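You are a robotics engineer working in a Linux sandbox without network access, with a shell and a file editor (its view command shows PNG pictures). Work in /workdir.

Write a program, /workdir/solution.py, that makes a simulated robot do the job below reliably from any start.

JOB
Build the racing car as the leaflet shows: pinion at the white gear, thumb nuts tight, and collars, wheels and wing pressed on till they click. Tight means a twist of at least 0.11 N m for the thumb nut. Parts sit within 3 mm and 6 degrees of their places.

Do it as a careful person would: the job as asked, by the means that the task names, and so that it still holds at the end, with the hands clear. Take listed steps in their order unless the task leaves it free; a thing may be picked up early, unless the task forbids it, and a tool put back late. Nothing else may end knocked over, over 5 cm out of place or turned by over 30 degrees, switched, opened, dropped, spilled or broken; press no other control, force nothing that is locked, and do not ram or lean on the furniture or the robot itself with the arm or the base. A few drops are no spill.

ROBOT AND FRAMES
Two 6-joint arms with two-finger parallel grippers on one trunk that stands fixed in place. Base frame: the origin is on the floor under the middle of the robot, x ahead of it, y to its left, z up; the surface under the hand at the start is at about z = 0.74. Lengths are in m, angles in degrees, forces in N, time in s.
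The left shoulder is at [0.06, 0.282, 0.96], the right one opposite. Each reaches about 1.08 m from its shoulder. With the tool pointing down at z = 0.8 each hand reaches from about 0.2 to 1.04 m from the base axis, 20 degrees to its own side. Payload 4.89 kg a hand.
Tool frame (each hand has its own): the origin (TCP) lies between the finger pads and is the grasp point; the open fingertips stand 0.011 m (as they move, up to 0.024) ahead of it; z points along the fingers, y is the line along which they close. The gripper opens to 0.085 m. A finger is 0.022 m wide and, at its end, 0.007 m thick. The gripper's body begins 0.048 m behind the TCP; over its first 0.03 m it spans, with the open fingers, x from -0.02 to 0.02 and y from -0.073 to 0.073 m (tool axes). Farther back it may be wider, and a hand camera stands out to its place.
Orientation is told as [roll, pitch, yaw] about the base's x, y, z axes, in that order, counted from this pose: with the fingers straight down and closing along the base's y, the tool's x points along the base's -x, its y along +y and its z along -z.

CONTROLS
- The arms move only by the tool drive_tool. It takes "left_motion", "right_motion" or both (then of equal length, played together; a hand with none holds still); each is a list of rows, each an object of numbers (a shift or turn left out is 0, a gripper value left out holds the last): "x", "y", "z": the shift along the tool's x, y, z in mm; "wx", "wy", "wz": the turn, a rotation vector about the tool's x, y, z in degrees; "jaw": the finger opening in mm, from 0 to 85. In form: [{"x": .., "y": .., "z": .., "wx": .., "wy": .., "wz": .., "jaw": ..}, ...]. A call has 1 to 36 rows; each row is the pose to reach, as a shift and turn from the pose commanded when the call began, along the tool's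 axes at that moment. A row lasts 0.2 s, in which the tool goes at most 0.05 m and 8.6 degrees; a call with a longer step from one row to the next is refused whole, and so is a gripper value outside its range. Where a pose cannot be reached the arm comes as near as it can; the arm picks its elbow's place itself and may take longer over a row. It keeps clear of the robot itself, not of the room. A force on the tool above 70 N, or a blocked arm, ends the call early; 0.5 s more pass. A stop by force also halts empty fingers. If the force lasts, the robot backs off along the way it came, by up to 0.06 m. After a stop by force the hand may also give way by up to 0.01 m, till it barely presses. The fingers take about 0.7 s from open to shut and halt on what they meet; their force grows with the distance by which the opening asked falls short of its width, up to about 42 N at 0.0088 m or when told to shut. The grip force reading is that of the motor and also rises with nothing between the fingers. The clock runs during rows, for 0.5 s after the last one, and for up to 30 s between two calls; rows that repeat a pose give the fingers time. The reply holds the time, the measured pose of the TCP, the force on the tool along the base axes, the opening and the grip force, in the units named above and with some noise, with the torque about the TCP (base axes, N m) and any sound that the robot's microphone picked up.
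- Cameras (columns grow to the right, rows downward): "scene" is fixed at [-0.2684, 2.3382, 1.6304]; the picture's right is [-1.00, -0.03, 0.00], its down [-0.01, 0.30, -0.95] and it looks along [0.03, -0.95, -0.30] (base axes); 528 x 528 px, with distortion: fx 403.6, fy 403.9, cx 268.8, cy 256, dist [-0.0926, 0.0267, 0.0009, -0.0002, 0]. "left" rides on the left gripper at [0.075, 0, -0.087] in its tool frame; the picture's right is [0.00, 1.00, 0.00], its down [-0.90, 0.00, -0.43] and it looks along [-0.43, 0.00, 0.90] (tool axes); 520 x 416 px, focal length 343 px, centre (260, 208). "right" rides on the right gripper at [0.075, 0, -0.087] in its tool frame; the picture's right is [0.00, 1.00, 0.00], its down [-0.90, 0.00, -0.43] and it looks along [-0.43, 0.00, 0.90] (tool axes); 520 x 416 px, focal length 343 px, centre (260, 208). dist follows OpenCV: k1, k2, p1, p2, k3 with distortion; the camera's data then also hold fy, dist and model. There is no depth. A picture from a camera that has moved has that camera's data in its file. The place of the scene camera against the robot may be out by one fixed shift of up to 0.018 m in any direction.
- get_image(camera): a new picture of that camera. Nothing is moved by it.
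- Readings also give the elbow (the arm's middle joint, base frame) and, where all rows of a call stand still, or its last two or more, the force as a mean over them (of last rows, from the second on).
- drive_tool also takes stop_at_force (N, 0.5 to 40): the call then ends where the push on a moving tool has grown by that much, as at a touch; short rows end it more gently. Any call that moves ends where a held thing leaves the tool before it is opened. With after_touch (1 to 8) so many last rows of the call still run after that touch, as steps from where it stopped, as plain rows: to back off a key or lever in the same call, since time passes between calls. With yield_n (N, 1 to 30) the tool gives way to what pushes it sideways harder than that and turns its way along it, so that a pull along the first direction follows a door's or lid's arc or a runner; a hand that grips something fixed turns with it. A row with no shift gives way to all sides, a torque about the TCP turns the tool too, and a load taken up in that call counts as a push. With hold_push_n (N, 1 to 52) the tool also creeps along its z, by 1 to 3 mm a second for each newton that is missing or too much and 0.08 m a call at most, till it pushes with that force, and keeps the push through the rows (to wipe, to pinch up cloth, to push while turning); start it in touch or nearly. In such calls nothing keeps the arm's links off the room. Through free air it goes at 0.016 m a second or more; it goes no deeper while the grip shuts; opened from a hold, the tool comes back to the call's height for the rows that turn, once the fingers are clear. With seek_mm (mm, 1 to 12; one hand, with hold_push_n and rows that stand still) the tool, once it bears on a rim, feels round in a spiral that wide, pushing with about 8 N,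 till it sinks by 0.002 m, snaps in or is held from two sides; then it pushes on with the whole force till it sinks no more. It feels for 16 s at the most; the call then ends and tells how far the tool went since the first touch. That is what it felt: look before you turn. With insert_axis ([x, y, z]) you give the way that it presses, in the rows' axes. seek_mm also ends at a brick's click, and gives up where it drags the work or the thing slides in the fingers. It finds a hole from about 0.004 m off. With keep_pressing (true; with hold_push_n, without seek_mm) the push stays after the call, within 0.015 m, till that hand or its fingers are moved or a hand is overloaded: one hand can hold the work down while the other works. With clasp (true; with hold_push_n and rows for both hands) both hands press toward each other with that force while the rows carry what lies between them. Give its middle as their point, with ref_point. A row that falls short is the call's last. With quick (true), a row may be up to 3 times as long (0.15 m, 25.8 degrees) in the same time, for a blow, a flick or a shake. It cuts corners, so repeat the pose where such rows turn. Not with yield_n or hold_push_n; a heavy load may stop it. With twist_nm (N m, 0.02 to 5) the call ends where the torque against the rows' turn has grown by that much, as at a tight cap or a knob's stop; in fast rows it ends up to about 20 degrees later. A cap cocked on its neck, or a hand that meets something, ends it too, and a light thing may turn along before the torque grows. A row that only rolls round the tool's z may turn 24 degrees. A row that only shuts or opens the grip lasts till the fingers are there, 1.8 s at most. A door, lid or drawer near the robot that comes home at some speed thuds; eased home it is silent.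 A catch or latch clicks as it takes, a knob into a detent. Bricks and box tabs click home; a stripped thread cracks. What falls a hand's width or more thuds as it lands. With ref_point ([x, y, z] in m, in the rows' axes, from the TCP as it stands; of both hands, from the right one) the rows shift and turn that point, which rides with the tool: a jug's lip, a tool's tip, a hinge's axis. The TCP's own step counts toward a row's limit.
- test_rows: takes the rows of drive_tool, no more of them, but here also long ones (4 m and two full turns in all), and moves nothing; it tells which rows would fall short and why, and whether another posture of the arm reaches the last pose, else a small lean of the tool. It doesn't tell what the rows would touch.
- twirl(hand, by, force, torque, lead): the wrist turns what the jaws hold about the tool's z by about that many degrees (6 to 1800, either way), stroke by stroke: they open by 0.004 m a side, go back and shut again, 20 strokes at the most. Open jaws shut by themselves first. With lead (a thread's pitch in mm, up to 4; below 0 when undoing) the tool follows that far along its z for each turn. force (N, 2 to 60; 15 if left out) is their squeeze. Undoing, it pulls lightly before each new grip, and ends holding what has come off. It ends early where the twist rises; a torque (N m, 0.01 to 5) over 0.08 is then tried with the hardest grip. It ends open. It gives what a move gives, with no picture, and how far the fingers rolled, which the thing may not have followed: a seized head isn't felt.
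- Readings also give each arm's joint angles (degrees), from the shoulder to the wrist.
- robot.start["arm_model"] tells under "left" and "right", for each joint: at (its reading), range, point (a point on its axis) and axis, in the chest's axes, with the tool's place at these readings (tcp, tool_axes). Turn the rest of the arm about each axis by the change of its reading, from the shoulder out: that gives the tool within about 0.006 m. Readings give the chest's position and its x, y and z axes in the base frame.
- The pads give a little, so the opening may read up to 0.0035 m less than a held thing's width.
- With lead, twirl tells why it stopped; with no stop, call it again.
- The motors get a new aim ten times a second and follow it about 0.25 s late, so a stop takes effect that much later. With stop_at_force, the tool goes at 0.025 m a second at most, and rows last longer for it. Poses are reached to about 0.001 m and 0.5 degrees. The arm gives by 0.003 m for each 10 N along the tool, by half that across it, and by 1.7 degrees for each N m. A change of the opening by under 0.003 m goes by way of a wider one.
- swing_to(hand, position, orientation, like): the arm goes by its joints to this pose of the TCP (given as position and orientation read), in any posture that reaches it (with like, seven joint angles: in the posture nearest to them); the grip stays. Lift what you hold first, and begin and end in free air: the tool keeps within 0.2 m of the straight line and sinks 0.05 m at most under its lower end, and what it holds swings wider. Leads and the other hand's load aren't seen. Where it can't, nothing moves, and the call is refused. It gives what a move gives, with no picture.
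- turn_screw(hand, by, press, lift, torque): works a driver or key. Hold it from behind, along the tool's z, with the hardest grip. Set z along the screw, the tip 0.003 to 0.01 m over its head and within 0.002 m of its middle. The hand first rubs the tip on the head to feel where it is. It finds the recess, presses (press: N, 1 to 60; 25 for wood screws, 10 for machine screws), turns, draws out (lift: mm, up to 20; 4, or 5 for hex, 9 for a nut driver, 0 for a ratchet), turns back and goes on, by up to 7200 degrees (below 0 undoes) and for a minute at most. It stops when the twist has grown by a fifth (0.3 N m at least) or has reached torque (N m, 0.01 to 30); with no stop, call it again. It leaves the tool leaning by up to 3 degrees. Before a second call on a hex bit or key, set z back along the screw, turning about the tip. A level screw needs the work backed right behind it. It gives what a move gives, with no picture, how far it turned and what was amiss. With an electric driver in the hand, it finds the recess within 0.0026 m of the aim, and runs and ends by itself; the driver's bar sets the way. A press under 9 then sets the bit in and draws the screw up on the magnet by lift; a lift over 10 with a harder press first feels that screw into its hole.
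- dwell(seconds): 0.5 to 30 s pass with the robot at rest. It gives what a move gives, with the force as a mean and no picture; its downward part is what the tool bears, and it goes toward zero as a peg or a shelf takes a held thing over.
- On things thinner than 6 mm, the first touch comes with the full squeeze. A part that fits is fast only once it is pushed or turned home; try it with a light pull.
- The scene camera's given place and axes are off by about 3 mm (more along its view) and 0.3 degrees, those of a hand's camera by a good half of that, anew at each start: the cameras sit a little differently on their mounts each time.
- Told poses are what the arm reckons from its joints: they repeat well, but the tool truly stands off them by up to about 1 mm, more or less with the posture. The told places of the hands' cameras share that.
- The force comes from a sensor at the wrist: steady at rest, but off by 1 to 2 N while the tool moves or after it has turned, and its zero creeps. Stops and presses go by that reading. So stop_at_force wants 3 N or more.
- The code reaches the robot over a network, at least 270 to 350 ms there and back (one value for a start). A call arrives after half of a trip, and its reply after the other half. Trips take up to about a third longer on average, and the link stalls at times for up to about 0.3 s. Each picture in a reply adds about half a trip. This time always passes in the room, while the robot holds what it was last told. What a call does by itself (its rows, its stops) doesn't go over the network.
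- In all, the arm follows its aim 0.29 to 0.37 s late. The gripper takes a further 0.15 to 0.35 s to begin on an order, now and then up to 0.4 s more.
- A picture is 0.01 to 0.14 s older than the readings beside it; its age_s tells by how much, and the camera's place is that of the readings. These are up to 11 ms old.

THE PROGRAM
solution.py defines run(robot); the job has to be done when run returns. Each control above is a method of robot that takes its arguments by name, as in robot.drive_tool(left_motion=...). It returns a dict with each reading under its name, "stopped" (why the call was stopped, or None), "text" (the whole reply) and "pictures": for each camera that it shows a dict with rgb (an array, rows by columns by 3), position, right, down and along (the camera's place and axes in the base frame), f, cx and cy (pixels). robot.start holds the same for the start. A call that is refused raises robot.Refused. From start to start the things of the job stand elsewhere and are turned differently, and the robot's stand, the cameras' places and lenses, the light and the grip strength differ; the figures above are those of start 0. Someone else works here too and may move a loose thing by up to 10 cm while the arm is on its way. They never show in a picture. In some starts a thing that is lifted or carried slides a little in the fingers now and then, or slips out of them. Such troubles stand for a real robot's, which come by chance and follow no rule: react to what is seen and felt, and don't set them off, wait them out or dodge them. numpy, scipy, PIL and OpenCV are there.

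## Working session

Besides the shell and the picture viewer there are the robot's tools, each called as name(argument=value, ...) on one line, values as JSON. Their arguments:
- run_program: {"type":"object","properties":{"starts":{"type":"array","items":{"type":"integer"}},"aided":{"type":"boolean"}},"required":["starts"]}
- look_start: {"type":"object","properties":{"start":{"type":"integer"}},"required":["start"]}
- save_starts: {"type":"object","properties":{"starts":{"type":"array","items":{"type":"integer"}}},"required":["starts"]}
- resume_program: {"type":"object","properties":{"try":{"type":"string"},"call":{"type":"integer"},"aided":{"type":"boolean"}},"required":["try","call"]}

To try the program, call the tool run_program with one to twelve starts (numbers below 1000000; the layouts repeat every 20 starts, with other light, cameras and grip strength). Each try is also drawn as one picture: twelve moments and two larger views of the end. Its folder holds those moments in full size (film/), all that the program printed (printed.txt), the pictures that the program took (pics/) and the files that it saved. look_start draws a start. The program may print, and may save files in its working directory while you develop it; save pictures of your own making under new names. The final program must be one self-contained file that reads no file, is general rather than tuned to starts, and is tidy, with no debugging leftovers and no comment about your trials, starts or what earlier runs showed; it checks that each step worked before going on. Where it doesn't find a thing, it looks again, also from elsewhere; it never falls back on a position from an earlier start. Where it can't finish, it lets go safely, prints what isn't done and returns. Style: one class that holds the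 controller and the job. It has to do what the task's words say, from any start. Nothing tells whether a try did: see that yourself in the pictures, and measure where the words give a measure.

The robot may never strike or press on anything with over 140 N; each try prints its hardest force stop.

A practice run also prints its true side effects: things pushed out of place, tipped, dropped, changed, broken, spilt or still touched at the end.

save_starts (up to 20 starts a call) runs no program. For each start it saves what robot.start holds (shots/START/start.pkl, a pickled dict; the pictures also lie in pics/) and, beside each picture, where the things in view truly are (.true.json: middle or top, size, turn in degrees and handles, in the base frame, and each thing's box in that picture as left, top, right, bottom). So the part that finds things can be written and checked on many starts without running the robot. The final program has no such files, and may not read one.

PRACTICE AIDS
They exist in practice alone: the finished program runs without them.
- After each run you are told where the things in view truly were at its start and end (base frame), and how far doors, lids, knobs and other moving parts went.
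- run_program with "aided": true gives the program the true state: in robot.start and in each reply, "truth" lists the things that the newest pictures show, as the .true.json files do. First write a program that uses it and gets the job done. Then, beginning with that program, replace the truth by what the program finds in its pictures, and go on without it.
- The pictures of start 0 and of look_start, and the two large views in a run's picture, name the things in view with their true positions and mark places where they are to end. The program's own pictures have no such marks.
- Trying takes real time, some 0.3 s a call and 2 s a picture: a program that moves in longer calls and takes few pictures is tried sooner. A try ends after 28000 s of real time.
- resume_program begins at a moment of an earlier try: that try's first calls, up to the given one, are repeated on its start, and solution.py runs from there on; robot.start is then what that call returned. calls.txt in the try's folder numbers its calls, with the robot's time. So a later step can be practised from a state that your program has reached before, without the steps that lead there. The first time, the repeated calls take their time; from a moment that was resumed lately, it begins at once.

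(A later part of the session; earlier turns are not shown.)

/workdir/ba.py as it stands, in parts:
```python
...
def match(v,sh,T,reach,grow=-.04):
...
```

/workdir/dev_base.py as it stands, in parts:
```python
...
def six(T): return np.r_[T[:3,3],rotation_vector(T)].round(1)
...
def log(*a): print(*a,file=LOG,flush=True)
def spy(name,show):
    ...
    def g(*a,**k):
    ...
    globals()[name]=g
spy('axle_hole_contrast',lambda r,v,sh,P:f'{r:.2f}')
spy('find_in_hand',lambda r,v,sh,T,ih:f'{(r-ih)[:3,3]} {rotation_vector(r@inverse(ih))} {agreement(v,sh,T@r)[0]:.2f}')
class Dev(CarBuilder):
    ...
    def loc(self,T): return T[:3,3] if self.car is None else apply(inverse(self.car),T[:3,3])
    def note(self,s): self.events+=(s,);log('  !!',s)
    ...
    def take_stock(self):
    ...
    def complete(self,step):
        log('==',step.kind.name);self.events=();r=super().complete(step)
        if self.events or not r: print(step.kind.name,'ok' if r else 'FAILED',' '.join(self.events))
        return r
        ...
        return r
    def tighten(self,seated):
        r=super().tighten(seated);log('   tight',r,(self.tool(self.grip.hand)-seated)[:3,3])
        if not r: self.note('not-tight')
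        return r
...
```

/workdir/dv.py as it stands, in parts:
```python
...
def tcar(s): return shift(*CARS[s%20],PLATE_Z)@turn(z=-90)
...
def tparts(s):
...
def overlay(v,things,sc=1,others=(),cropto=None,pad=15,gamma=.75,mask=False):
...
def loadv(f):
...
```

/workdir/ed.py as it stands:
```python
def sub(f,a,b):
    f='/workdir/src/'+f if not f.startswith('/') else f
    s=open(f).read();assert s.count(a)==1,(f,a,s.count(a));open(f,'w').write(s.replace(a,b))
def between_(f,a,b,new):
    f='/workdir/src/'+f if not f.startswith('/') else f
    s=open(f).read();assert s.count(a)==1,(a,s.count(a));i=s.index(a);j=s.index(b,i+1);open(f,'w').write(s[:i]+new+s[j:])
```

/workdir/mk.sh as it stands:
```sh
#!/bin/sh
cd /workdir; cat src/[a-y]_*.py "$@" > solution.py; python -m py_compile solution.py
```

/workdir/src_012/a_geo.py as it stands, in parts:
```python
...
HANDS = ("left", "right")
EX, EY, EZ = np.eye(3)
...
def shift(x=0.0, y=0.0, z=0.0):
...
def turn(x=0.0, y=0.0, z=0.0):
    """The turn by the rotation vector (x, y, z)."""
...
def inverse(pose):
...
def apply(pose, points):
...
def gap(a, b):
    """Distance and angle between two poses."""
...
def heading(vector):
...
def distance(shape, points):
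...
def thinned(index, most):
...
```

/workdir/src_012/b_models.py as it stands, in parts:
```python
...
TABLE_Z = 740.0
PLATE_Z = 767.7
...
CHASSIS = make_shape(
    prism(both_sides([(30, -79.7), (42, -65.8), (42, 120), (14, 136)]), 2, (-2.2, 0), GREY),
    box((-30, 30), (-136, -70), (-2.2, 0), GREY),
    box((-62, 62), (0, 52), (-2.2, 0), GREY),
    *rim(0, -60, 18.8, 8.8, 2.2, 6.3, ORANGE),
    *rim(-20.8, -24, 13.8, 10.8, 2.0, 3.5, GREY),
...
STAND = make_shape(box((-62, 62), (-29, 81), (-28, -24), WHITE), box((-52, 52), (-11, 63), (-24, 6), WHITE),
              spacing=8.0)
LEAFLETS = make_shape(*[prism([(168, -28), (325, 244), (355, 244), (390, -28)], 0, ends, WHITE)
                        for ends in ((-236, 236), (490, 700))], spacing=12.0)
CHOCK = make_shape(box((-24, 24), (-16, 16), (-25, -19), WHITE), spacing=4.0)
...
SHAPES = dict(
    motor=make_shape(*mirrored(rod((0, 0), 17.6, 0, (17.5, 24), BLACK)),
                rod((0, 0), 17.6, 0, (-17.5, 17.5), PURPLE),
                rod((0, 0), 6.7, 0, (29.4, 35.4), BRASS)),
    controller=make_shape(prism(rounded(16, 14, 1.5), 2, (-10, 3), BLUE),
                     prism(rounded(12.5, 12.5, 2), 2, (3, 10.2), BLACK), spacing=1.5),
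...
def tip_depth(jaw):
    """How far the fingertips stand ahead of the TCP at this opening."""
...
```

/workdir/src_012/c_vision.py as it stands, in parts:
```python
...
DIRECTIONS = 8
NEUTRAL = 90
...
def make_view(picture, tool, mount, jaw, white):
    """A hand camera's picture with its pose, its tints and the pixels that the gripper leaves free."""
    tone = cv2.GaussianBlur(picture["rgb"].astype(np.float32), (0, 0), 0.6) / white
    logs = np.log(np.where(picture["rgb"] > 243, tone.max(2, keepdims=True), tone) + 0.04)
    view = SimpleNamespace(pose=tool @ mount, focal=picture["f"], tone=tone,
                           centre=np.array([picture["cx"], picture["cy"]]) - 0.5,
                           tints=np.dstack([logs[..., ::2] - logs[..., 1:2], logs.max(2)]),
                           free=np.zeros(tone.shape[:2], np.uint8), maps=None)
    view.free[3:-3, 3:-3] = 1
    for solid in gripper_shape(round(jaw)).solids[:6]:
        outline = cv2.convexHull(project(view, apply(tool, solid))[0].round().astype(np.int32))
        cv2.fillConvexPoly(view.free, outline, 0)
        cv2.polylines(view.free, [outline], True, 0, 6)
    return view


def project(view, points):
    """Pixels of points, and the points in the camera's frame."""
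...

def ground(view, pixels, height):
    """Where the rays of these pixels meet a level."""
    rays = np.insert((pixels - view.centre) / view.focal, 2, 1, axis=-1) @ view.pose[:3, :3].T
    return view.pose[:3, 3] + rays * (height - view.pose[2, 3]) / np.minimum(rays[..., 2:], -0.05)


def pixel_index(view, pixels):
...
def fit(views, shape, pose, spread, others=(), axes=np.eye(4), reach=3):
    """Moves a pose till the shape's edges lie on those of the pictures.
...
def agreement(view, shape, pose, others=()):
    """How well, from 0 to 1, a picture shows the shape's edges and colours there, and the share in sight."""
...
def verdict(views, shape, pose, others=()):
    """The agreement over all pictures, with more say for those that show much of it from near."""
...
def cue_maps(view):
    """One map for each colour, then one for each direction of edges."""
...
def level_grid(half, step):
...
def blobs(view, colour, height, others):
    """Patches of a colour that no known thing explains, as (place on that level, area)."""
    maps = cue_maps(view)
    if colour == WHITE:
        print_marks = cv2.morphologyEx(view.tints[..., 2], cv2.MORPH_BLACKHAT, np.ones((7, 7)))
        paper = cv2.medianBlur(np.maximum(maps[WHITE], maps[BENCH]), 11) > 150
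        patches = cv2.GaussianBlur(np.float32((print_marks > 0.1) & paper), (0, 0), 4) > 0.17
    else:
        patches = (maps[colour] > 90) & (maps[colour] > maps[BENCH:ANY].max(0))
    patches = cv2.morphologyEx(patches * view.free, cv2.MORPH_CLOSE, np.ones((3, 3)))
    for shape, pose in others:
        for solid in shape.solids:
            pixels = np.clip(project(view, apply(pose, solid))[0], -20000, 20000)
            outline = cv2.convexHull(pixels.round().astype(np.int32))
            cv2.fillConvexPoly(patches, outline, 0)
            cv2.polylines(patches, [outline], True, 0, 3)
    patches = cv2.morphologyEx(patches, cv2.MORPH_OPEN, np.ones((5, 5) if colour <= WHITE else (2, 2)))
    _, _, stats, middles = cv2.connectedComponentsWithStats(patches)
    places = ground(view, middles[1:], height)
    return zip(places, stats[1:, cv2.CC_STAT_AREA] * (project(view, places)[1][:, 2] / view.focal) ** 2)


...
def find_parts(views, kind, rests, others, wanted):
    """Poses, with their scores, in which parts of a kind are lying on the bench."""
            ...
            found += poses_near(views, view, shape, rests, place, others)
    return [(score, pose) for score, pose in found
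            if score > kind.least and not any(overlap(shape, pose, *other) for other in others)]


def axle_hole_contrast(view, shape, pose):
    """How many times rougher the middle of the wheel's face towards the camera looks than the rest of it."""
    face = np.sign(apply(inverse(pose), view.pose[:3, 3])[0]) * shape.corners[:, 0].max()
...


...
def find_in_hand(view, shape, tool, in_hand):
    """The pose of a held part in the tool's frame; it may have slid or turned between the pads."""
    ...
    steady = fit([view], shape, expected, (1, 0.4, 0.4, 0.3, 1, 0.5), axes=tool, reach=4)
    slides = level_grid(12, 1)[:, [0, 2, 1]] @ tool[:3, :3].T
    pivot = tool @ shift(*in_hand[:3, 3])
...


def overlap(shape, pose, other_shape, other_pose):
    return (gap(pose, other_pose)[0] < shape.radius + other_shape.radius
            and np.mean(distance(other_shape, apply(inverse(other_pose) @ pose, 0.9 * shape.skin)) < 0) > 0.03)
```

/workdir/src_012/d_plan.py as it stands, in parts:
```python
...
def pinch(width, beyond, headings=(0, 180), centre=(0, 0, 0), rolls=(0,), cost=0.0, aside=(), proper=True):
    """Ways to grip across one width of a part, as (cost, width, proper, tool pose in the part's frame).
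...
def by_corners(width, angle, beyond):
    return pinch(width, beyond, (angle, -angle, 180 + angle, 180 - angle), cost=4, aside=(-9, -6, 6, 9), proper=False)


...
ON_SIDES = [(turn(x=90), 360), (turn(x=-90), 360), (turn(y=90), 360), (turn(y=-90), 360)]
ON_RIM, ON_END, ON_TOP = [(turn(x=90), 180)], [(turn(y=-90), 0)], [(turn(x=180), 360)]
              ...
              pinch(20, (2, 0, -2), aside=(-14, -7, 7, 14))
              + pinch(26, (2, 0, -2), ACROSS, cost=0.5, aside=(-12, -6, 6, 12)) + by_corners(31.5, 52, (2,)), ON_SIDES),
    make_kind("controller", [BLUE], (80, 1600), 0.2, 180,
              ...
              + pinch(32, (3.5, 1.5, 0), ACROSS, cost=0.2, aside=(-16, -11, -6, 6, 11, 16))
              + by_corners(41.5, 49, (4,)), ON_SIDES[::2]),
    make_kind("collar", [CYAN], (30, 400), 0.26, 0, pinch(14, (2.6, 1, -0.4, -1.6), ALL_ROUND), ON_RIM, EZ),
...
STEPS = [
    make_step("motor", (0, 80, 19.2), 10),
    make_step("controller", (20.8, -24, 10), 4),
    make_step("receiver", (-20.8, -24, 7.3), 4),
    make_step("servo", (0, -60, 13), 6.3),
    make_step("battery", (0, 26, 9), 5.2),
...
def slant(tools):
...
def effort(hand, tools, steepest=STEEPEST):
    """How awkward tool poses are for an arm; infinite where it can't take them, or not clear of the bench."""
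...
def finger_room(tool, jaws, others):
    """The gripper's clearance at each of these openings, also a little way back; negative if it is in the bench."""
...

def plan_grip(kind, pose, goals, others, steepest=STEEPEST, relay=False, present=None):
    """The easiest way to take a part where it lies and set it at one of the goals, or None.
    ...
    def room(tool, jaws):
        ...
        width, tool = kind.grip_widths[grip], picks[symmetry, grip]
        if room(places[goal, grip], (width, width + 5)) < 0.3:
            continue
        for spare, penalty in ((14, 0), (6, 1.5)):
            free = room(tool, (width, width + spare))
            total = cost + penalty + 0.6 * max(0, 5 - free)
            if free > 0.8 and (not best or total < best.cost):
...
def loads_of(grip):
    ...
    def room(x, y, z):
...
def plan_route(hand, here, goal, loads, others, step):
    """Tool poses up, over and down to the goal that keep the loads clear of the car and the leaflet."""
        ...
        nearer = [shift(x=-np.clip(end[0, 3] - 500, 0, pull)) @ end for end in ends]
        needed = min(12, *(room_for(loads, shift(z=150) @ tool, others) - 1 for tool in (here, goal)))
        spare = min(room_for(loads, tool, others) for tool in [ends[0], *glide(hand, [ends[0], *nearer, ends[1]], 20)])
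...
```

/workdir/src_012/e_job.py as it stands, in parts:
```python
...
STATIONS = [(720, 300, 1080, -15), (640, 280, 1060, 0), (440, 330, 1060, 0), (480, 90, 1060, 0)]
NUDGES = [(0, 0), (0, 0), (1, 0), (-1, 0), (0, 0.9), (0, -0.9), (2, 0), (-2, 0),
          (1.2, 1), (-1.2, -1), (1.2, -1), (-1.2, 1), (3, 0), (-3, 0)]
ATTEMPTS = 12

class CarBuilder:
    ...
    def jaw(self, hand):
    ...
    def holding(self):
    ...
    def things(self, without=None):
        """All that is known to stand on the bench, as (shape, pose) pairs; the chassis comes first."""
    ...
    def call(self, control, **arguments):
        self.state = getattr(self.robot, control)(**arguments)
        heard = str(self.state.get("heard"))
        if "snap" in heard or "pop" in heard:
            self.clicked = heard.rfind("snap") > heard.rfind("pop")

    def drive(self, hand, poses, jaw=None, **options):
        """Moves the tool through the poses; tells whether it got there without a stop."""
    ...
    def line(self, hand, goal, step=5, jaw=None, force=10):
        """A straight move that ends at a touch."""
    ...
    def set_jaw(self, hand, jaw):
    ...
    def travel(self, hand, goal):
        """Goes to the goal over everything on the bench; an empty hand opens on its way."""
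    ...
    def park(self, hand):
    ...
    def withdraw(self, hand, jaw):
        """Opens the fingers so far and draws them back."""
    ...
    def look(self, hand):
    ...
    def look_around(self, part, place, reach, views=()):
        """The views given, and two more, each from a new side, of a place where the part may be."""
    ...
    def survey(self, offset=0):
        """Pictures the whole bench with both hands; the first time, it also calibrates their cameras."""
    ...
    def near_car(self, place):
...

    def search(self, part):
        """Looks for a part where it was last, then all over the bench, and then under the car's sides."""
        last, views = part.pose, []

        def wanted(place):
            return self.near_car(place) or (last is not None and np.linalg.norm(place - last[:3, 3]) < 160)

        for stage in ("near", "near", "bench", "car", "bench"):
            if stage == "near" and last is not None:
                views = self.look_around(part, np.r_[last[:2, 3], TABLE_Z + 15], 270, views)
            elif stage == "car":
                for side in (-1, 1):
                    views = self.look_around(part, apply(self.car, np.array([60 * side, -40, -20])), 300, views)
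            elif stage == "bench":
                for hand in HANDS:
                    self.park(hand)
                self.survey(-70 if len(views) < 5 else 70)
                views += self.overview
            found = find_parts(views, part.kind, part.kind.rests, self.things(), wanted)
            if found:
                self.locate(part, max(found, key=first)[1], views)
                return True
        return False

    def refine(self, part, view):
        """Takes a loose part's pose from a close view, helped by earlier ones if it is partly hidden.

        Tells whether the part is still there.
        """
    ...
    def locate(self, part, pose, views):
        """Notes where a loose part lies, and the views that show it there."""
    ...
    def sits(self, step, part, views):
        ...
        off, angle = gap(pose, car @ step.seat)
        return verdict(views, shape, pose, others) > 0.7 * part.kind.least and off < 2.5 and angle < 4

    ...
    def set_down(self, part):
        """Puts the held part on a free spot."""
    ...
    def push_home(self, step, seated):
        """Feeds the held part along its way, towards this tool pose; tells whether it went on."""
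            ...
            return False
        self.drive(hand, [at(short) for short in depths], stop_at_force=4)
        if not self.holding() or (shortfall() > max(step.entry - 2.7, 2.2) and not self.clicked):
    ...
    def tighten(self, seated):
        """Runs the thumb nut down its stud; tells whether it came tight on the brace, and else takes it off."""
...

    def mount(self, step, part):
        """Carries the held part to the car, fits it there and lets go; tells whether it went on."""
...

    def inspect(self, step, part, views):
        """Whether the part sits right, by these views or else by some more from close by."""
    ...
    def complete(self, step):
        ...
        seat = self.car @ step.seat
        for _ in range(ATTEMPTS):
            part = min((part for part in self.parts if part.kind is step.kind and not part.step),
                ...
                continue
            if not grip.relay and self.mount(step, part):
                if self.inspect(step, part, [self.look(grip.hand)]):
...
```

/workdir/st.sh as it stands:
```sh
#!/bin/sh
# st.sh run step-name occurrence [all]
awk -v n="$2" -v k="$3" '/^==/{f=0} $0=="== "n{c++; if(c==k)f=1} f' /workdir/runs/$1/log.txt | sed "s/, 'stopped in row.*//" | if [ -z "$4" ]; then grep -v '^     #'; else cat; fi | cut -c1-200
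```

```bash
cd /workdir && ./st.sh 012_start15 nut 1 all | grep -B4 -A12 DROP | cut -c1-180;./st.sh 012_start15 nut 2 all | grep -B4 -A12 DROP | cut -c1-180; cat > t10.py <<'E'
from dv import *
def purchase(shape,grip,width):
    x,y,z=apply(inverse(grip),shape.points).T
    side,tip=11-np.abs(x),tip_depth(width)-z
    inside=np.min([side,tip,0.7*(side+tip)-2],0)
    return min(inside[y>y.max()-1].max(),inside[y<y.min()+1].max())
s=6;tp=tparts(s);car=tcar(s)
P=[p for k,p in tp if k=='controller'][0];sh=SHAPES['controller']
others=[(x,car) for x in (CHASSIS,STAND,LEAFLETS)]+[(SHAPES[k] if gap(p,P)[0]>80 else CHOCK,p) for k,p in tp if p is not P]
res=[]
for yaw in range(0,360,10):
    w=round(np.ptp(apply(turn(z=-yaw),sh.corners)[:,1]),1)
    off=min(yaw%180,180-yaw%180)
    if 0<off<30 or 70<off<90: continue
    for c,w,pr,G in pinch(w,(2,5,8),(yaw,),aside=(-15,-12,-9,-6,-3,3,6,9,12,15)):
        T=P@G
        e=min(effort(h,T,68) for h in HANDS)
        if np.isfinite(e):
            pu=purchase(sh,G,w)
            if pu>0.5:
                r=finger_room(T,(w,w+6),others)
                if r>0.3: res.append((round(float(pu),1),round(float(r),1),yaw,w,round(float(slant(T))),round(float(e)),inverse(G)[:3,3].round(1),round(T[2,1],2)))
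res.sort(key=first,reverse=True);print(len(res))
for r in res[:14]: print(*r)
E
time python t10.py
```

```text
     #179 t=583.6 drive r 3  p=[280.8  18.4  44.4] F=[ 1.1  0.7 -0.5] w=30.7 
     #180 t=587.0 drive r 11 [8] p=[280.4  18.6  -0.5] F=[-0.3  0.2  0.3] w=30.7 
     #181 t=589.1 drive r 2  p=[280.4  18.6  -0.5] F=[0.1 0.3 0.2] w=18.0 
     #182 t=591.5 drive r 6 [14] p=[281.3  19.   20.9] F=[-0.2  0.   0. ] w=18.0 
  !! DROP
     #183 t=594.1 drive r 20  p=[205.1  20.6  74.3] F=[-0.1  0.  -0.3] w=0.0 {'stopped': 'stopped in row 9 (right hand): the held thing left the tool; the commanded pose is now the
     #184 t=596.3 drive r 2  p=[206.7  20.4  74.6] F=[ 0.1 -0.3 -0.5] w=22.0 
     #185 t=598.8 drive r 7 [10] p=[206.4  20.7  99.9] F=[-0.2 -0.6 -0.1] w=22.0 
     #186 t=600.5 drive r 3  p=[207.9  20.  139.3] F=[-0.2 -0.6  0.2] w=22.0 
     #187 t=602.9 drive r 6  p=[244.4 -89.  231.3] F=[-0.1 -0.8  0.1] w=84.8 
     #188 photo right
     #189 t=606.9 drive r 11  p=[ 528.4 -346.8  271.1] F=[-1.  -0.9  0.8] w=84.8 
     #190 t=610.8 drive l 14  p=[  61.9 -151.1  140.6] F=[-1.2  0.8 -2.1] w=85.3 
     #191 photo left
  !! search
   found [282.   16.4 -22.5   0.   -0.   90. ] true-est [-0.7  1.  -0.1] yaw 90.0/-0.0 tilt 0
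     #192 t=615.7 drive l 14  p=[-410.3 -344.4  271. ] F=[-2.1 -1.4 -4.4] w=85.3 
35
4.9 0.8 230 41.3 52 6 [ 0.   0.  20.6] 0.0
4.8 0.5 220 40.8 60 6 [-1.5 -0.  18.1] 0.0
4.6 2.3 230 41.3 60 7 [-0.   0.  20.6] 0.0
4.5 1.0 50 41.3 38 5 [-4.7  0.  21.3] 0.0
4.5 1.0 230 41.3 38 5 [ 4.7 -0.  21.3] 0.0
3.3 0.7 50 41.3 38 5 [-2.4 -0.  22.4] 0.0
3.3 0.7 230 41.3 38 5 [ 2.4 -0.  22.4] 0.0
2.9 1.9 50 41.3 45 5 [-2.1  0.  22.7] 0.0
2.9 1.9 230 41.3 45 6 [ 2.1  0.  22.7] 0.0
2.6 1.3 50 41.3 30 4 [-7.8  0.  22.1] 0.0
2.6 0.7 220 40.8 52 6 [ 0.  -0.  20.7] 0.0
2.6 1.3 230 41.3 30 5 [ 7.8 -0.  22.1] 0.0
2.5 2.9 230 41.3 52 6 [ 1.8  0.  23. ] 0.0
2.3 1.7 50 41.3 30 4 [-5.2 -0.  23.6] 0.0
real	0m16.805s
user	0m16.740s
sys	0m0.047s
```

```bash
cd /workdir && cat > inh.py <<'E'
import re,glob,sys,numpy as np,collections
np.set_printoptions(suppress=True,precision=1,linewidth=200)
def arr(s): return np.array(s.split(),float)
S=collections.defaultdict(list)
for pat in sys.argv[1:]:
  for f in sorted(glob.glob(f'runs/{pat}_*/log.txt')):
    for l in open(f):
        if l.startswith('=='): k=l.split()[1]
        if l.startswith('   grip'): new=True
        m=re.match(r'   find_in_hand \[(.*?)\] \[(.*?)\] ([\d.]+)',l)
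        if m: cur=np.r_[arr(m[1]),arr(m[2])[1],float(m[3])];seen=True
        m=re.match(r'   push at .* true-est \[(.*?)\].*tilt (\d+)',l)
        if m and seen:
            e=arr(m[1]);seen=False
            if new: S[k].append(np.r_[cur,e]);new=False
            if np.abs(cur[:3]).max()>1.3 or abs(cur[3])>2.5 or np.abs(e).max()>1.8: print(f[5:-8],k,cur,e,m[2])
for k in S:
    a=np.array(S[k]);print(k,len(a),'mean',a.mean(0),'sd',a.std(0))
E
python inh.py 010 012
```

```text
010_start0 controller [ 0.4 -0.  -1.   3.2  0.5] [-0.  -0.5 -0.7] 0
010_start16 battery [-4.  -0.2 -0.1 -0.6  0.7] [ 0.2 -0.2 -0.1] 0
012_start1 battery [ 0.   0.2  1.8 -1.9  0.8] [0.5 1.  1.2] 2
012_start15 wing [ 0.2  0.1 -1.4 -0.4  0.5] [-0.6 -0.4  0.4] 1
012_start6 motor [ 1.3  0.1 -1.8  1.5  0.5] [ 0.2 -0.9 -1.9] 1
012_start6 servo [-0.8  0.   5.   4.5  0.2] [-0.9  0.4  2.2] 1
012_start6 narrow [ 0.5 -0.3  8.8  0.1  0.7] [-0.2  0.4  1. ] 90
motor 8 mean [ 0.3  0.  -0.3  0.3  0.5  0.   0.4 -0.5] sd [0.6 0.1 0.6 0.5 0.1 0.3 0.9 0.7]
controller 7 mean [-0.1 -0.  -0.2  0.9  0.4  0.3 -0.   0.3] sd [0.4 0.1 0.3 1.1 0.1 0.4 0.5 0.6]
receiver 7 mean [ 0.1 -0.1 -0.   0.   0.5  0.2  0.   0.3] sd [0.2 0.1 0.1 0.4 0.1 0.2 0.2 0.3]
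servo 7 mean [-0.   0.   0.7  0.7  0.3  0.1  0.   0.4] sd [0.4 0.  1.7 1.6 0.1 0.5 0.4 0.8]
battery 7 mean [-0.7  0.1  0.2 -0.2  0.8  0.1 -0.1  0.2] sd [1.4 0.1 0.7 0.9 0.1 0.4 0.6 0.5]
brace 7 mean [ 0.1  0.  -0.1 -0.2  0.6 -0.2 -0.2  0.1] sd [0.1 0.  0.1 0.4 0.  0.3 0.4 0.3]
nut 11 mean [-0.1  0.  -0.   0.1  0.5  0.1 -0.1  0.2] sd [0.4 0.  0.1 0.1 0.1 0.7 0.3 0.3]
bumper 4 mean [-0.1 -0.  -0.2 -0.3  0.7  0.2  0.   0.2] sd [0.2 0.  0.2 0.2 0.1 0.3 0.5 0.2]
collar 8 mean [-0.4  0.  -0.  -0.1  0.3  0.1  0.1  0.3] sd [0.3 0.1 0.  0.1 0.  0.6 0.3 0.4]
narrow 8 mean [ 0.  -0.   1.1 -0.   0.7  0.1  0.1  0. ] sd [0.3 0.1 2.9 0.5 0.1 0.3 0.7 0.7]
wide 8 mean [-0.   0.   0.   0.2  0.7 -0.2  0.2 -0. ] sd [0.1 0.  0.3 0.2 0.1 0.4 0.6 0.7]
wing 4 mean [ 0.1  0.1 -0.   0.3  0.4 -0.6 -0.   0.5] sd [0.1 0.2 0.1 0.1 0.  0.4 0.2 0.7]
```

```bash
cd /workdir && python - <<'E'
from ed import *
sub('d_plan.py','''    return pinch(width, beyond, (angle, -angle, 180 + angle, 180 - angle), cost=4, aside=(-9, -6, 6, 9), proper=False)''','''    return pinch(width, beyond, (angle, -angle, 180 + angle, 180 - angle), cost=4, aside=(-6, -3, 3, 6), proper=False)''')
sub('d_plan.py','by_corners(31.5, 52, (2,))','by_corners(31.5, 52, (5, 2))')
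sub('d_plan.py','by_corners(41.5, 49, (4,))','by_corners(41.5, 49, (5, 2))')
sub('d_plan.py','''def plan_grip(''','''def purchase(shape, grip, width):
    """How far inside the rims of both pads a part bears on them."""
    x, y, z = apply(inverse(grip), shape.points).T
    side, tip = 11 - np.abs(x), tip_depth(width) - z
    inside = np.min([side, tip, 0.7 * (side + tip) - 2], 0)
    return min(inside[y > y.max() - 2].max(), inside[y < y.min() + 2].max())


def plan_grip(''')
sub('d_plan.py','''        if room(places[goal, grip], (width, width + 5)) < 0.3:
            continue
''','''        hold = 7 if kind.proper[grip] else purchase(kind.shape, kind.grips[grip], width)
        if hold < 2.4 or room(places[goal, grip], (width, width + 5)) < 0.3:
            continue
''')
sub('d_plan.py','total = cost + penalty + 0.6 * max(0, 5 - free)','total = cost + penalty + 0.6 * max(0, 5 - free) + 2 * max(0, 7 - hold)')
open('src/d_plan.py','a').write('''def next_try(misses):
    """The likeliest offset of an opening from where it is seen, given the offsets at which it was missed."""
    offsets = level_grid(3.5, 0.25)[:, :2]
    chance = np.exp(-np.linalg.norm(offsets, axis=1) / 1.2)
    for miss in misses:
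        chance *= 1 - 0.9 * np.exp(-np.sum((offsets - miss) ** 2, 1) / 0.8 ** 2)
    return offsets[chance.argmax()]


''')
sub('d_plan.py','(20.8, -24, 10)','(20.3, -24, 10)')
between_('c_vision.py','def axle_hole_contrast','    """How many times','''def resemblance(view, maps, shape, rotations, places):
    """For many poses, roughly how well the cue maps of a view suit the shape."""
    def cues(points, layers):
        pixels = project(view, points @ rotations.transpose(0, 2, 1) + places[:, None])[0]
        return maps[(layers, *pixel_index(view, pixels))] / 255

    def facing(points, normals):
        return eyes @ normals.T > np.sum(points * normals, 1)

    eyes = np.einsum("nij,ni->nj", rotations, view.pose[:3, 3] - places)
    skin = thinned(np.flatnonzero(shape.skin_colour != ANY), 160)
    colours = shape.skin_colour[skin]
    shown = facing(shape.skin[skin], shape.skin_normal[skin]) * np.bincount(colours)[colours] ** -0.5
    edge = thinned(np.flatnonzero(np.sum(shape.side_a * shape.side_b, 1) < 0.8), 160)
    outline = facing(shape.edge[edge], shape.side_a[edge]) != facing(shape.edge[edge], shape.side_b[edge])
    normals = np.cross(shape.edge[edge] - eyes[:, None], shape.edge_along[edge]) @ (view.pose[:3, :3].T @ rotations).mT
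    directions = ANY + np.round(heading(normals.T).T / 180 * DIRECTIONS).astype(int) % DIRECTIONS
    return (np.average(cues(shape.skin[skin], colours), 1, shown + 1e-6)
            * (0.15 + np.average(cues(shape.edge[edge], directions), 1, outline + 1e-6)))


def find_askew(views, kind, place, others):
    """Poses, with their scores, of a part that has come to lie near a place, on the car or against anything else."""
    shape, maps, random = kind.shape, [], np.random.default_rng(0)
    for view in views:
        maps.append(cue_maps(view).copy())
        for other, pose in others:
            for solid, colour in zip(other.solids, other.colours):
                if colour != ANY:
                    cv2.fillConvexPoly(maps[-1][colour], silhouette(view, apply(pose, solid)), NEUTRAL)
        maps[-1] = np.minimum(maps[-1], cue_maps(view))

    def scored(rotations, places):
        return sum(resemblance(*pair, shape, rotations, places) for pair in zip(views, maps))

    count = 20000
    lies = np.array([rest[:3, :3] for rest, _ in kind.rests[:1] * 4 + ON_SIDES + ON_TOP])
    rotations = Rotation.from_rotvec(np.outer(random.uniform(0, 2 * np.pi, count), EZ)).as_matrix() @ random.choice(lies, count)
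    places = np.c_[random.normal(place[:2], 45, (count, 2)), random.uniform(TABLE_Z + 4, PLATE_Z + 55, count)]
    scores = scored(rotations, places)
    for count, step in ((1200, 5), (500, 3.5), (250, 2), (120, 1)):
        best = np.argsort(-scores)[:count]
        rotations, places, scores = rotations[best], places[best], scores[best]
        for _ in range(25):
            turned = Rotation.from_rotvec(random.normal(0, step / shape.radius, (count, 3)) * 1.5).as_matrix() @ rotations
            moved = places + random.normal(0, 0.5 * step, (count, 3))
            new = scored(turned, moved)
            better = new > scores
            rotations[better], places[better], scores[better] = turned[better], moved[better], new[better]
    starts, found = [], []
    for index in np.argsort(-scores):
        start = shift(*places[index])
        start[:3, :3] = rotations[index]
        if len(starts) < 12 and all(np.hypot(*gap(start, other)) > 15 for other in starts):
            starts.append(start)
            pose = fit(views, shape, fit(views, shape, start, (3, 3, 3, 8, 8, 8), others, reach=5), (1, 1, 1, 4, 4, 4), others)
            found.append((verdict(views, shape, pose, others), pose))
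    return credible(found, kind, others)


def axle_hole_contrast(view, shape, pose):
''')
sub('c_vision.py','''    return [(score, pose) for score, pose in found
            if score > kind.least and not any(overlap(shape, pose, *other) for other in others)]
''','''    return credible(found, kind, others)


def credible(found, kind, others):
    return [(score, pose) for score, pose in found
            if score > kind.least and not any(overlap(kind.shape, pose, *other) for other in others)]
''')
sub('c_vision.py','''            pixels = np.clip(project(view, apply(pose, solid))[0], -20000, 20000)
            outline = cv2.convexHull(pixels.round().astype(np.int32))
''','''            outline = silhouette(view, apply(pose, solid))
''')
sub('c_vision.py','''        outline = cv2.convexHull(project(view, apply(tool, solid))[0].round().astype(np.int32))
''','''        outline = silhouette(view, apply(tool, solid))
''')
sub('c_vision.py','''def ground(''','''def silhouette(view, points):
    return cv2.convexHull(np.clip(project(view, points)[0], -20000, 20000).round().astype(np.int32))


def ground(''')
sub('c_vision.py','''    return (gap(pose, other_pose)[0] < shape.radius + other_shape.radius
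            and np.mean(distance(other_shape, apply(inverse(other_pose) @ pose, 0.9 * shape.skin)) < 0) > 0.03)''','''    inner = 0.9 * shape.skin[shape.skin_colour != ANY]
    return (gap(pose, other_pose)[0] < shape.radius + other_shape.radius
            and np.mean(distance(other_shape, apply(inverse(other_pose) @ pose, inner)) < 0) > 0.03)''')
sub('c_vision.py','slides = level_grid(12, 1)[:, [0, 2, 1]] @ tool[:3, :3].T','slides = (level_grid(12, 1)[:, [0, 2, 1]] + 5 * EZ) @ tool[:3, :3].T')
between_('e_job.py','    def mount','    def inspect','''    def mount(self, step, part, fussy):
        """Carries the held part to the car, fits it there and lets go; tells whether it went on.

        If fussy, it isn't tried with a part that has slid far in the fingers.
        """
        grip, hand, taken = self.grip, self.grip.hand, self.grip.in_hand
        way = self.car[:3, :3] @ step.way
        back = shift(*(-(step.entry + 8) * way))
        if not self.travel(hand, shift(z=10) @ back @ self.car @ step.seat @ inverse(taken)):
            return False
        views, misses = [], []
        for _ in range(PUSHES):
            tool = self.tool(hand)
            views.append(self.look(hand))
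            grip.in_hand = find_in_hand(views[-1], grip.shape, tool, grip.in_hand)
            if fussy and max(gap(grip.in_hand, taken)) > 4.5:
                break
            hiding = [(grip.shape, tool @ grip.in_hand)] + self.things()[3:]
            seat = fit(views[-3:], CHASSIS, self.car, (1.5, 1.5, 0.5, 0.1, 0.1, 0.3), hiding, reach=4) @ step.seat
            across = np.array([tool[:3, 1], np.cross(way, tool[:3, 1])])
            nudge = next_try([across @ (miss - seat[:3, 3]) for miss in misses]) @ across
            seated = shift(*nudge) @ seat @ inverse(grip.in_hand)
            if not (misses or self.line(hand, back @ seated, force=8)):
                break
            if self.push_home(step, seated) and (step.fastening != "screw" or self.tighten(seated)):
                self.withdraw(hand, max(self.jaw(hand), grip.width + 5))
                part.pose, part.known = self.car @ step.seat, True
                return True
            misses.append((self.tool(hand) @ grip.in_hand)[:3, 3])
            if not (self.holding() and self.line(hand, back @ seated, force=20)):
                break
        return False

''')
between_('e_job.py','NUDGES = ','ATTEMPTS','PUSHES = 14\n')
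sub('e_job.py','for _ in range(ATTEMPTS):','for attempt in range(ATTEMPTS):')
sub('e_job.py','self.mount(step, part):','self.mount(step, part, attempt < ATTEMPTS / 2):')
sub('e_job.py','''for short in depths], stop_at_force=4)''','''for short in depths], stop_at_force=8 if step.kind.is_wheel else 4)''')
sub('e_job.py','off < 2.5 and angle < 4','off < 3 and angle < 5')
sub('e_job.py','''        self.state = getattr(self.robot, control)(**arguments)
''','''        try:
            self.state = getattr(self.robot, control)(**arguments)
        except self.robot.Refused as refusal:
            self.state = {**self.state, "stopped": str(refusal), "heard": None}
''')
between_('e_job.py','    def search','    def refine','''    def search(self, part):
        """Looks for a part where it was last, then all over the bench, and then on and under the car."""
        last, views = (self.car if part.pose is None else part.pose)[:3, 3], []

        def wanted(place):
            return self.near_car(place) or np.linalg.norm(place - last) < 160

        sides = [apply(self.car, np.array([60 * side, -40, -20])) for side in (-1, 1)]
        for place in (last, None, *sides, None):
            if place is None:
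                for hand in HANDS:
                    self.park(hand)
                self.survey(-70 if len(views) < 5 else 70)
                views += self.overview
                found = find_parts(views, part.kind, part.kind.rests, self.things(), wanted)
            else:
                place, close = np.r_[place[:2], PLATE_Z + 10], []
                for _ in range(2):
                    close = self.look_around(part, place, 250, close)
                found = (find_parts(close, part.kind, part.kind.rests, self.things(), wanted)
                         + [(0.85 * score, pose) for score, pose in find_askew(close, part.kind, place, self.things())])
                views += close
            if found:
                self.locate(part, max(found, key=first)[1], views)
                return True
        return False

''')
E
tail -c 300 src/d_plan.py | cat -A | tail -5; grep -n -B4 "def next_try" src/d_plan.py
```

```text
    for miss in misses:$
        chance *= 1 - 0.9 * np.exp(-np.sum((offsets - miss) ** 2, 1) / 0.8 ** 2)$
    return offsets[chance.argmax()]$
$
$
307-                               for shape, pose in others):
308-            yield spot
309-
310-
311:def next_try(misses):
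```

```bash
cd /workdir && python - <<'E'
from ed import *
sub('d_plan.py','needed = min(12, *(room_for','needed = min(18, *(room_for')
E
cat > t11.py <<'E'
from dv import *
import re
r='runs/012_start'+sys.argv[1];t=open(r+'/log.txt').read()
ns=re.findall(r'#(\d+) photo \w+\n   sits',t)
vs=[loadv(f'{r}/v{int(n):03d}.pkl') for n in ns[-6:-1]];d=vs[0].d;car=d['car']
for i in (0,1,2,3,5,6,8,9):
    st=STEPS[i];oth=[(s,car) for s in (CHASSIS,STAND,LEAFLETS)]+[(s.kind.shape,car@s.seat) for j,s in enumerate(STEPS[:11]) if j!=i]
    t0=time.time();f=find_askew(vs,st.kind,(car@st.seat)[:3,3]+(30,-25,0),oth)
    print(st.kind.name,f'true {verdict(vs,st.kind.shape,car@st.seat,oth):.2f}',[(round(float(s),2),np.round(gap(p,car@st.seat)).tolist()) for s,p in sorted(f,key=first,reverse=True)[:3]],f'{time.time()-t0:.0f}s',flush=True)
E
(python t11.py 1 > a.txt 2>&1 &) ; python t11.py 2; sleep 5; cat a.txt
```

```text
motor true 0.38 [(0.41, [0.0, 59.0]), (0.41, [0.0, 32.0]), (0.35, [1.0, 179.0])] 8s
controller true 0.22 [(0.26, [75.0, 120.0]), (0.24, [7.0, 33.0]), (0.23, [7.0, 4.0])] 8s
receiver true 0.30 [(0.64, [34.0, 97.0]), (0.63, [32.0, 142.0]), (0.54, [16.0, 112.0])] 8s
servo true 0.33 [(0.25, [71.0, 68.0]), (0.22, [41.0, 124.0])] 8s
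brace true 0.44 [(0.56, [1.0, 3.0])] 8s
nut true 0.33 [(0.48, [1.0, 173.0]), (0.34, [4.0, 60.0])] 6s
bumper true 0.53 [(0.53, [3.0, 179.0]), (0.5, [76.0, 165.0]), (0.39, [70.0, 138.0])] 8s
collar true 0.31 [(0.38, [4.0, 156.0]), (0.37, [4.0, 180.0])] 6s
motor true 0.39 [(0.39, [1.0, 153.0])] 8s
controller true 0.24 [(0.28, [8.0, 94.0]), (0.26, [10.0, 90.0]), (0.25, [7.0, 20.0])] 8s
receiver true 0.42 [(0.52, [19.0, 120.0]), (0.45, [14.0, 112.0]), (0.45, [15.0, 142.0])] 8s
servo true 0.35 [(0.34, [34.0, 20.0]), (0.32, [60.0, 179.0])] 8s
brace true 0.50 [] 8s
nut true 0.32 [(0.46, [2.0, 155.0]), (0.45, [2.0, 123.0]), (0.45, [2.0, 179.0])] 6s
bumper true 0.51 [(0.37, [8.0, 13.0])] 8s
collar true 0.32 [(0.54, [2.0, 169.0]), (0.47, [2.0, 175.0]), (0.46, [3.0, 124.0])] 5s
```

```bash
cd /workdir && cat > t12.py <<'E'
exec(open('t11.py').read().split('for i in (0')[0])
ims=[]
for i in map(int,sys.argv[2:]):
    st=STEPS[i];oth=[(s,car) for s in (CHASSIS,STAND,LEAFLETS)]+[(s.kind.shape,car@s.seat) for j,s in enumerate(STEPS[:11]) if j!=i]
    f=find_askew(vs,st.kind,(car@st.seat)[:3,3]+(30,-25,0),oth);P=max(f,key=first)[1]
    print(apply(inverse(car),P[:3,3]),[np.round(agreement(v,st.kind.shape,P,oth),2) for v in vs])
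    ims+=[overlay(v,[(st.kind.shape,P)],1,oth) for v in vs]
cv2.imwrite('o.png',np.vstack([np.hstack(ims[:3]),np.hstack(ims[3:5]+[0*ims[0]])]))
E
python t12.py 2 2
```

```text
[-16.34 -34.45  39.44] [array([0., 0.]), array([0., 0.]), array([0.66, 1.  ]), array([0., 0.]), array([0., 0.])]
```

View /workdir/o.png

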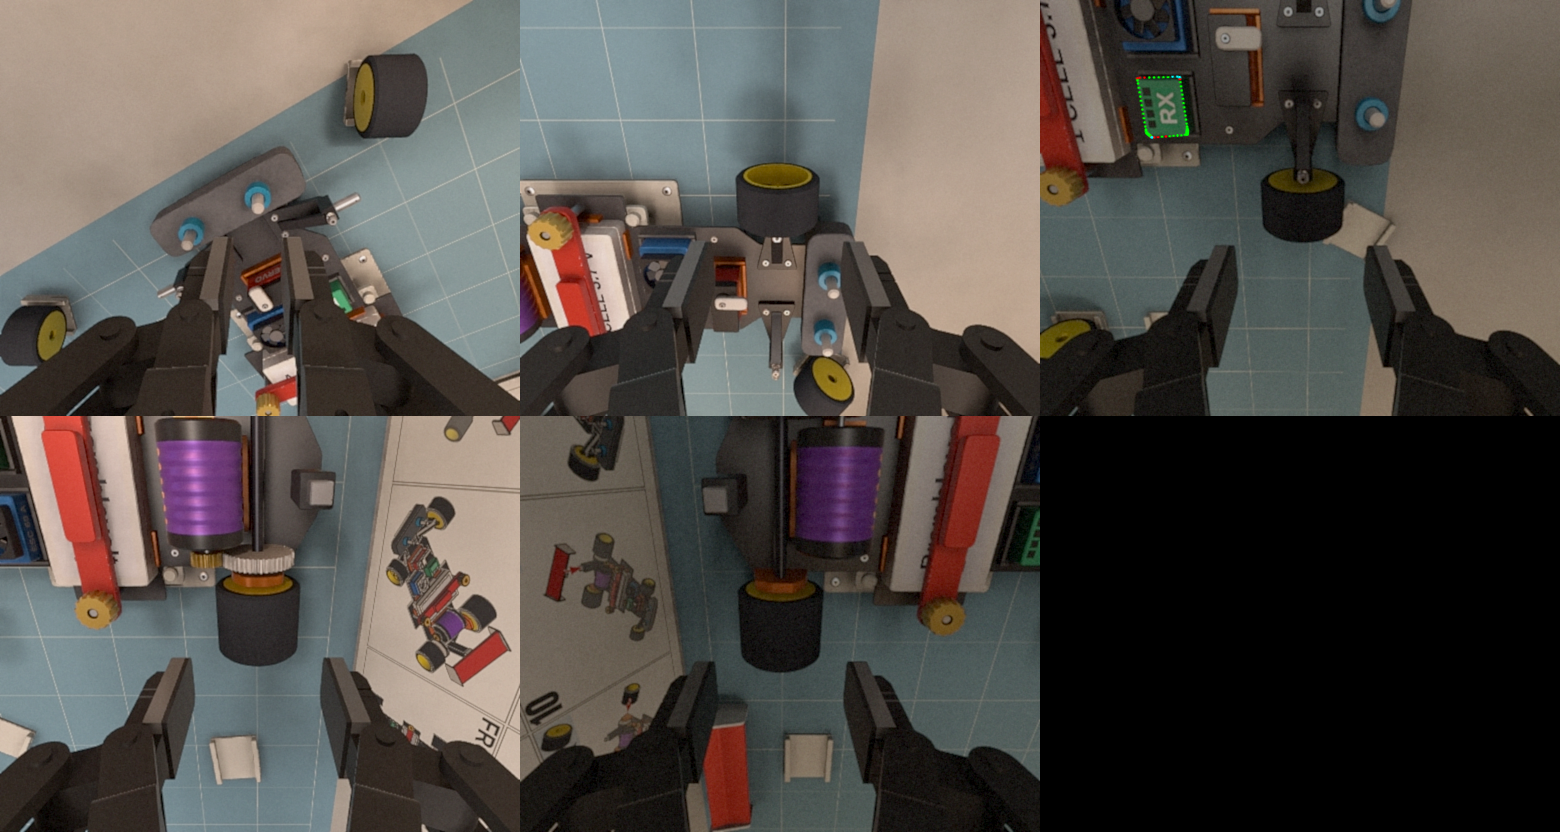

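```bash
cd /workdir && python - <<'E'
from ed import *
sub('/workdir/dev_base.py',"spy('axle_hole_contrast',lambda r,v,sh,P:f'{r:.2f}')\n","spy('find_askew',lambda r,v,k,p,o:str([(round(float(s),2),six(P).round().tolist()) for s,P in sorted(r,key=first,reverse=True)[:2]]))\n")
sub('/workdir/dev_base.py',"    def tighten(self,seated):","""    def set_down(self,part):
        if self.holding() and not self.grip.relay: self.note('regrip')
        super().set_down(part)
    def tighten(self,seated):""")
sub('/workdir/dev_base.py',"' '.join(self.events))","' '.join(k+(str(n) if n>1 else '') for k,n in ((k,len(list(g))) for k,g in itertools.groupby(self.events))))")
E
cat > dev_clumsy.py <<'E'

class Clumsy(Dev):
    def mount(self,step,part,fussy):
        if getattr(part,'dropped',False): return super().mount(step,part,fussy)
        part.dropped=True;g=self.grip;h=g.hand
        goal=shift(z=10)@shift(*(-(step.entry+8)*(self.car[:3,:3]@step.way)))@self.car@step.seat@inverse(g.in_hand)
        path=plan_route(h,self.tool(h),goal,loads_of(g),self.things(),24)
        over=[i for i,T in enumerate(path) if np.all(np.abs(self.loc(T@g.in_hand)[:2])<(60,140))] or [len(path)//2]
        k=int(self.rng.choice(over[:max(1,len(over)-2)]))
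        self.drive(h,path[:k+1]);self.set_jaw(h,g.width+10);self.set_jaw(h,0);self.note('thrown')
        return False
    def build(self):
        self.take_stock();self.rng=np.random.default_rng(int(self.car[0,3]*100))
        for i in (0,1,2,3,4,5,6,8,9,11,13,15): self.complete(STEPS[i])
def run(robot):
    try: Clumsy(robot).build()
    except Exception: print(traceback.format_exc()[-900:])
ATTEMPTS=5
E
./mk.sh dev_base.py dev_clumsy.py
```

```text
(no output)
```

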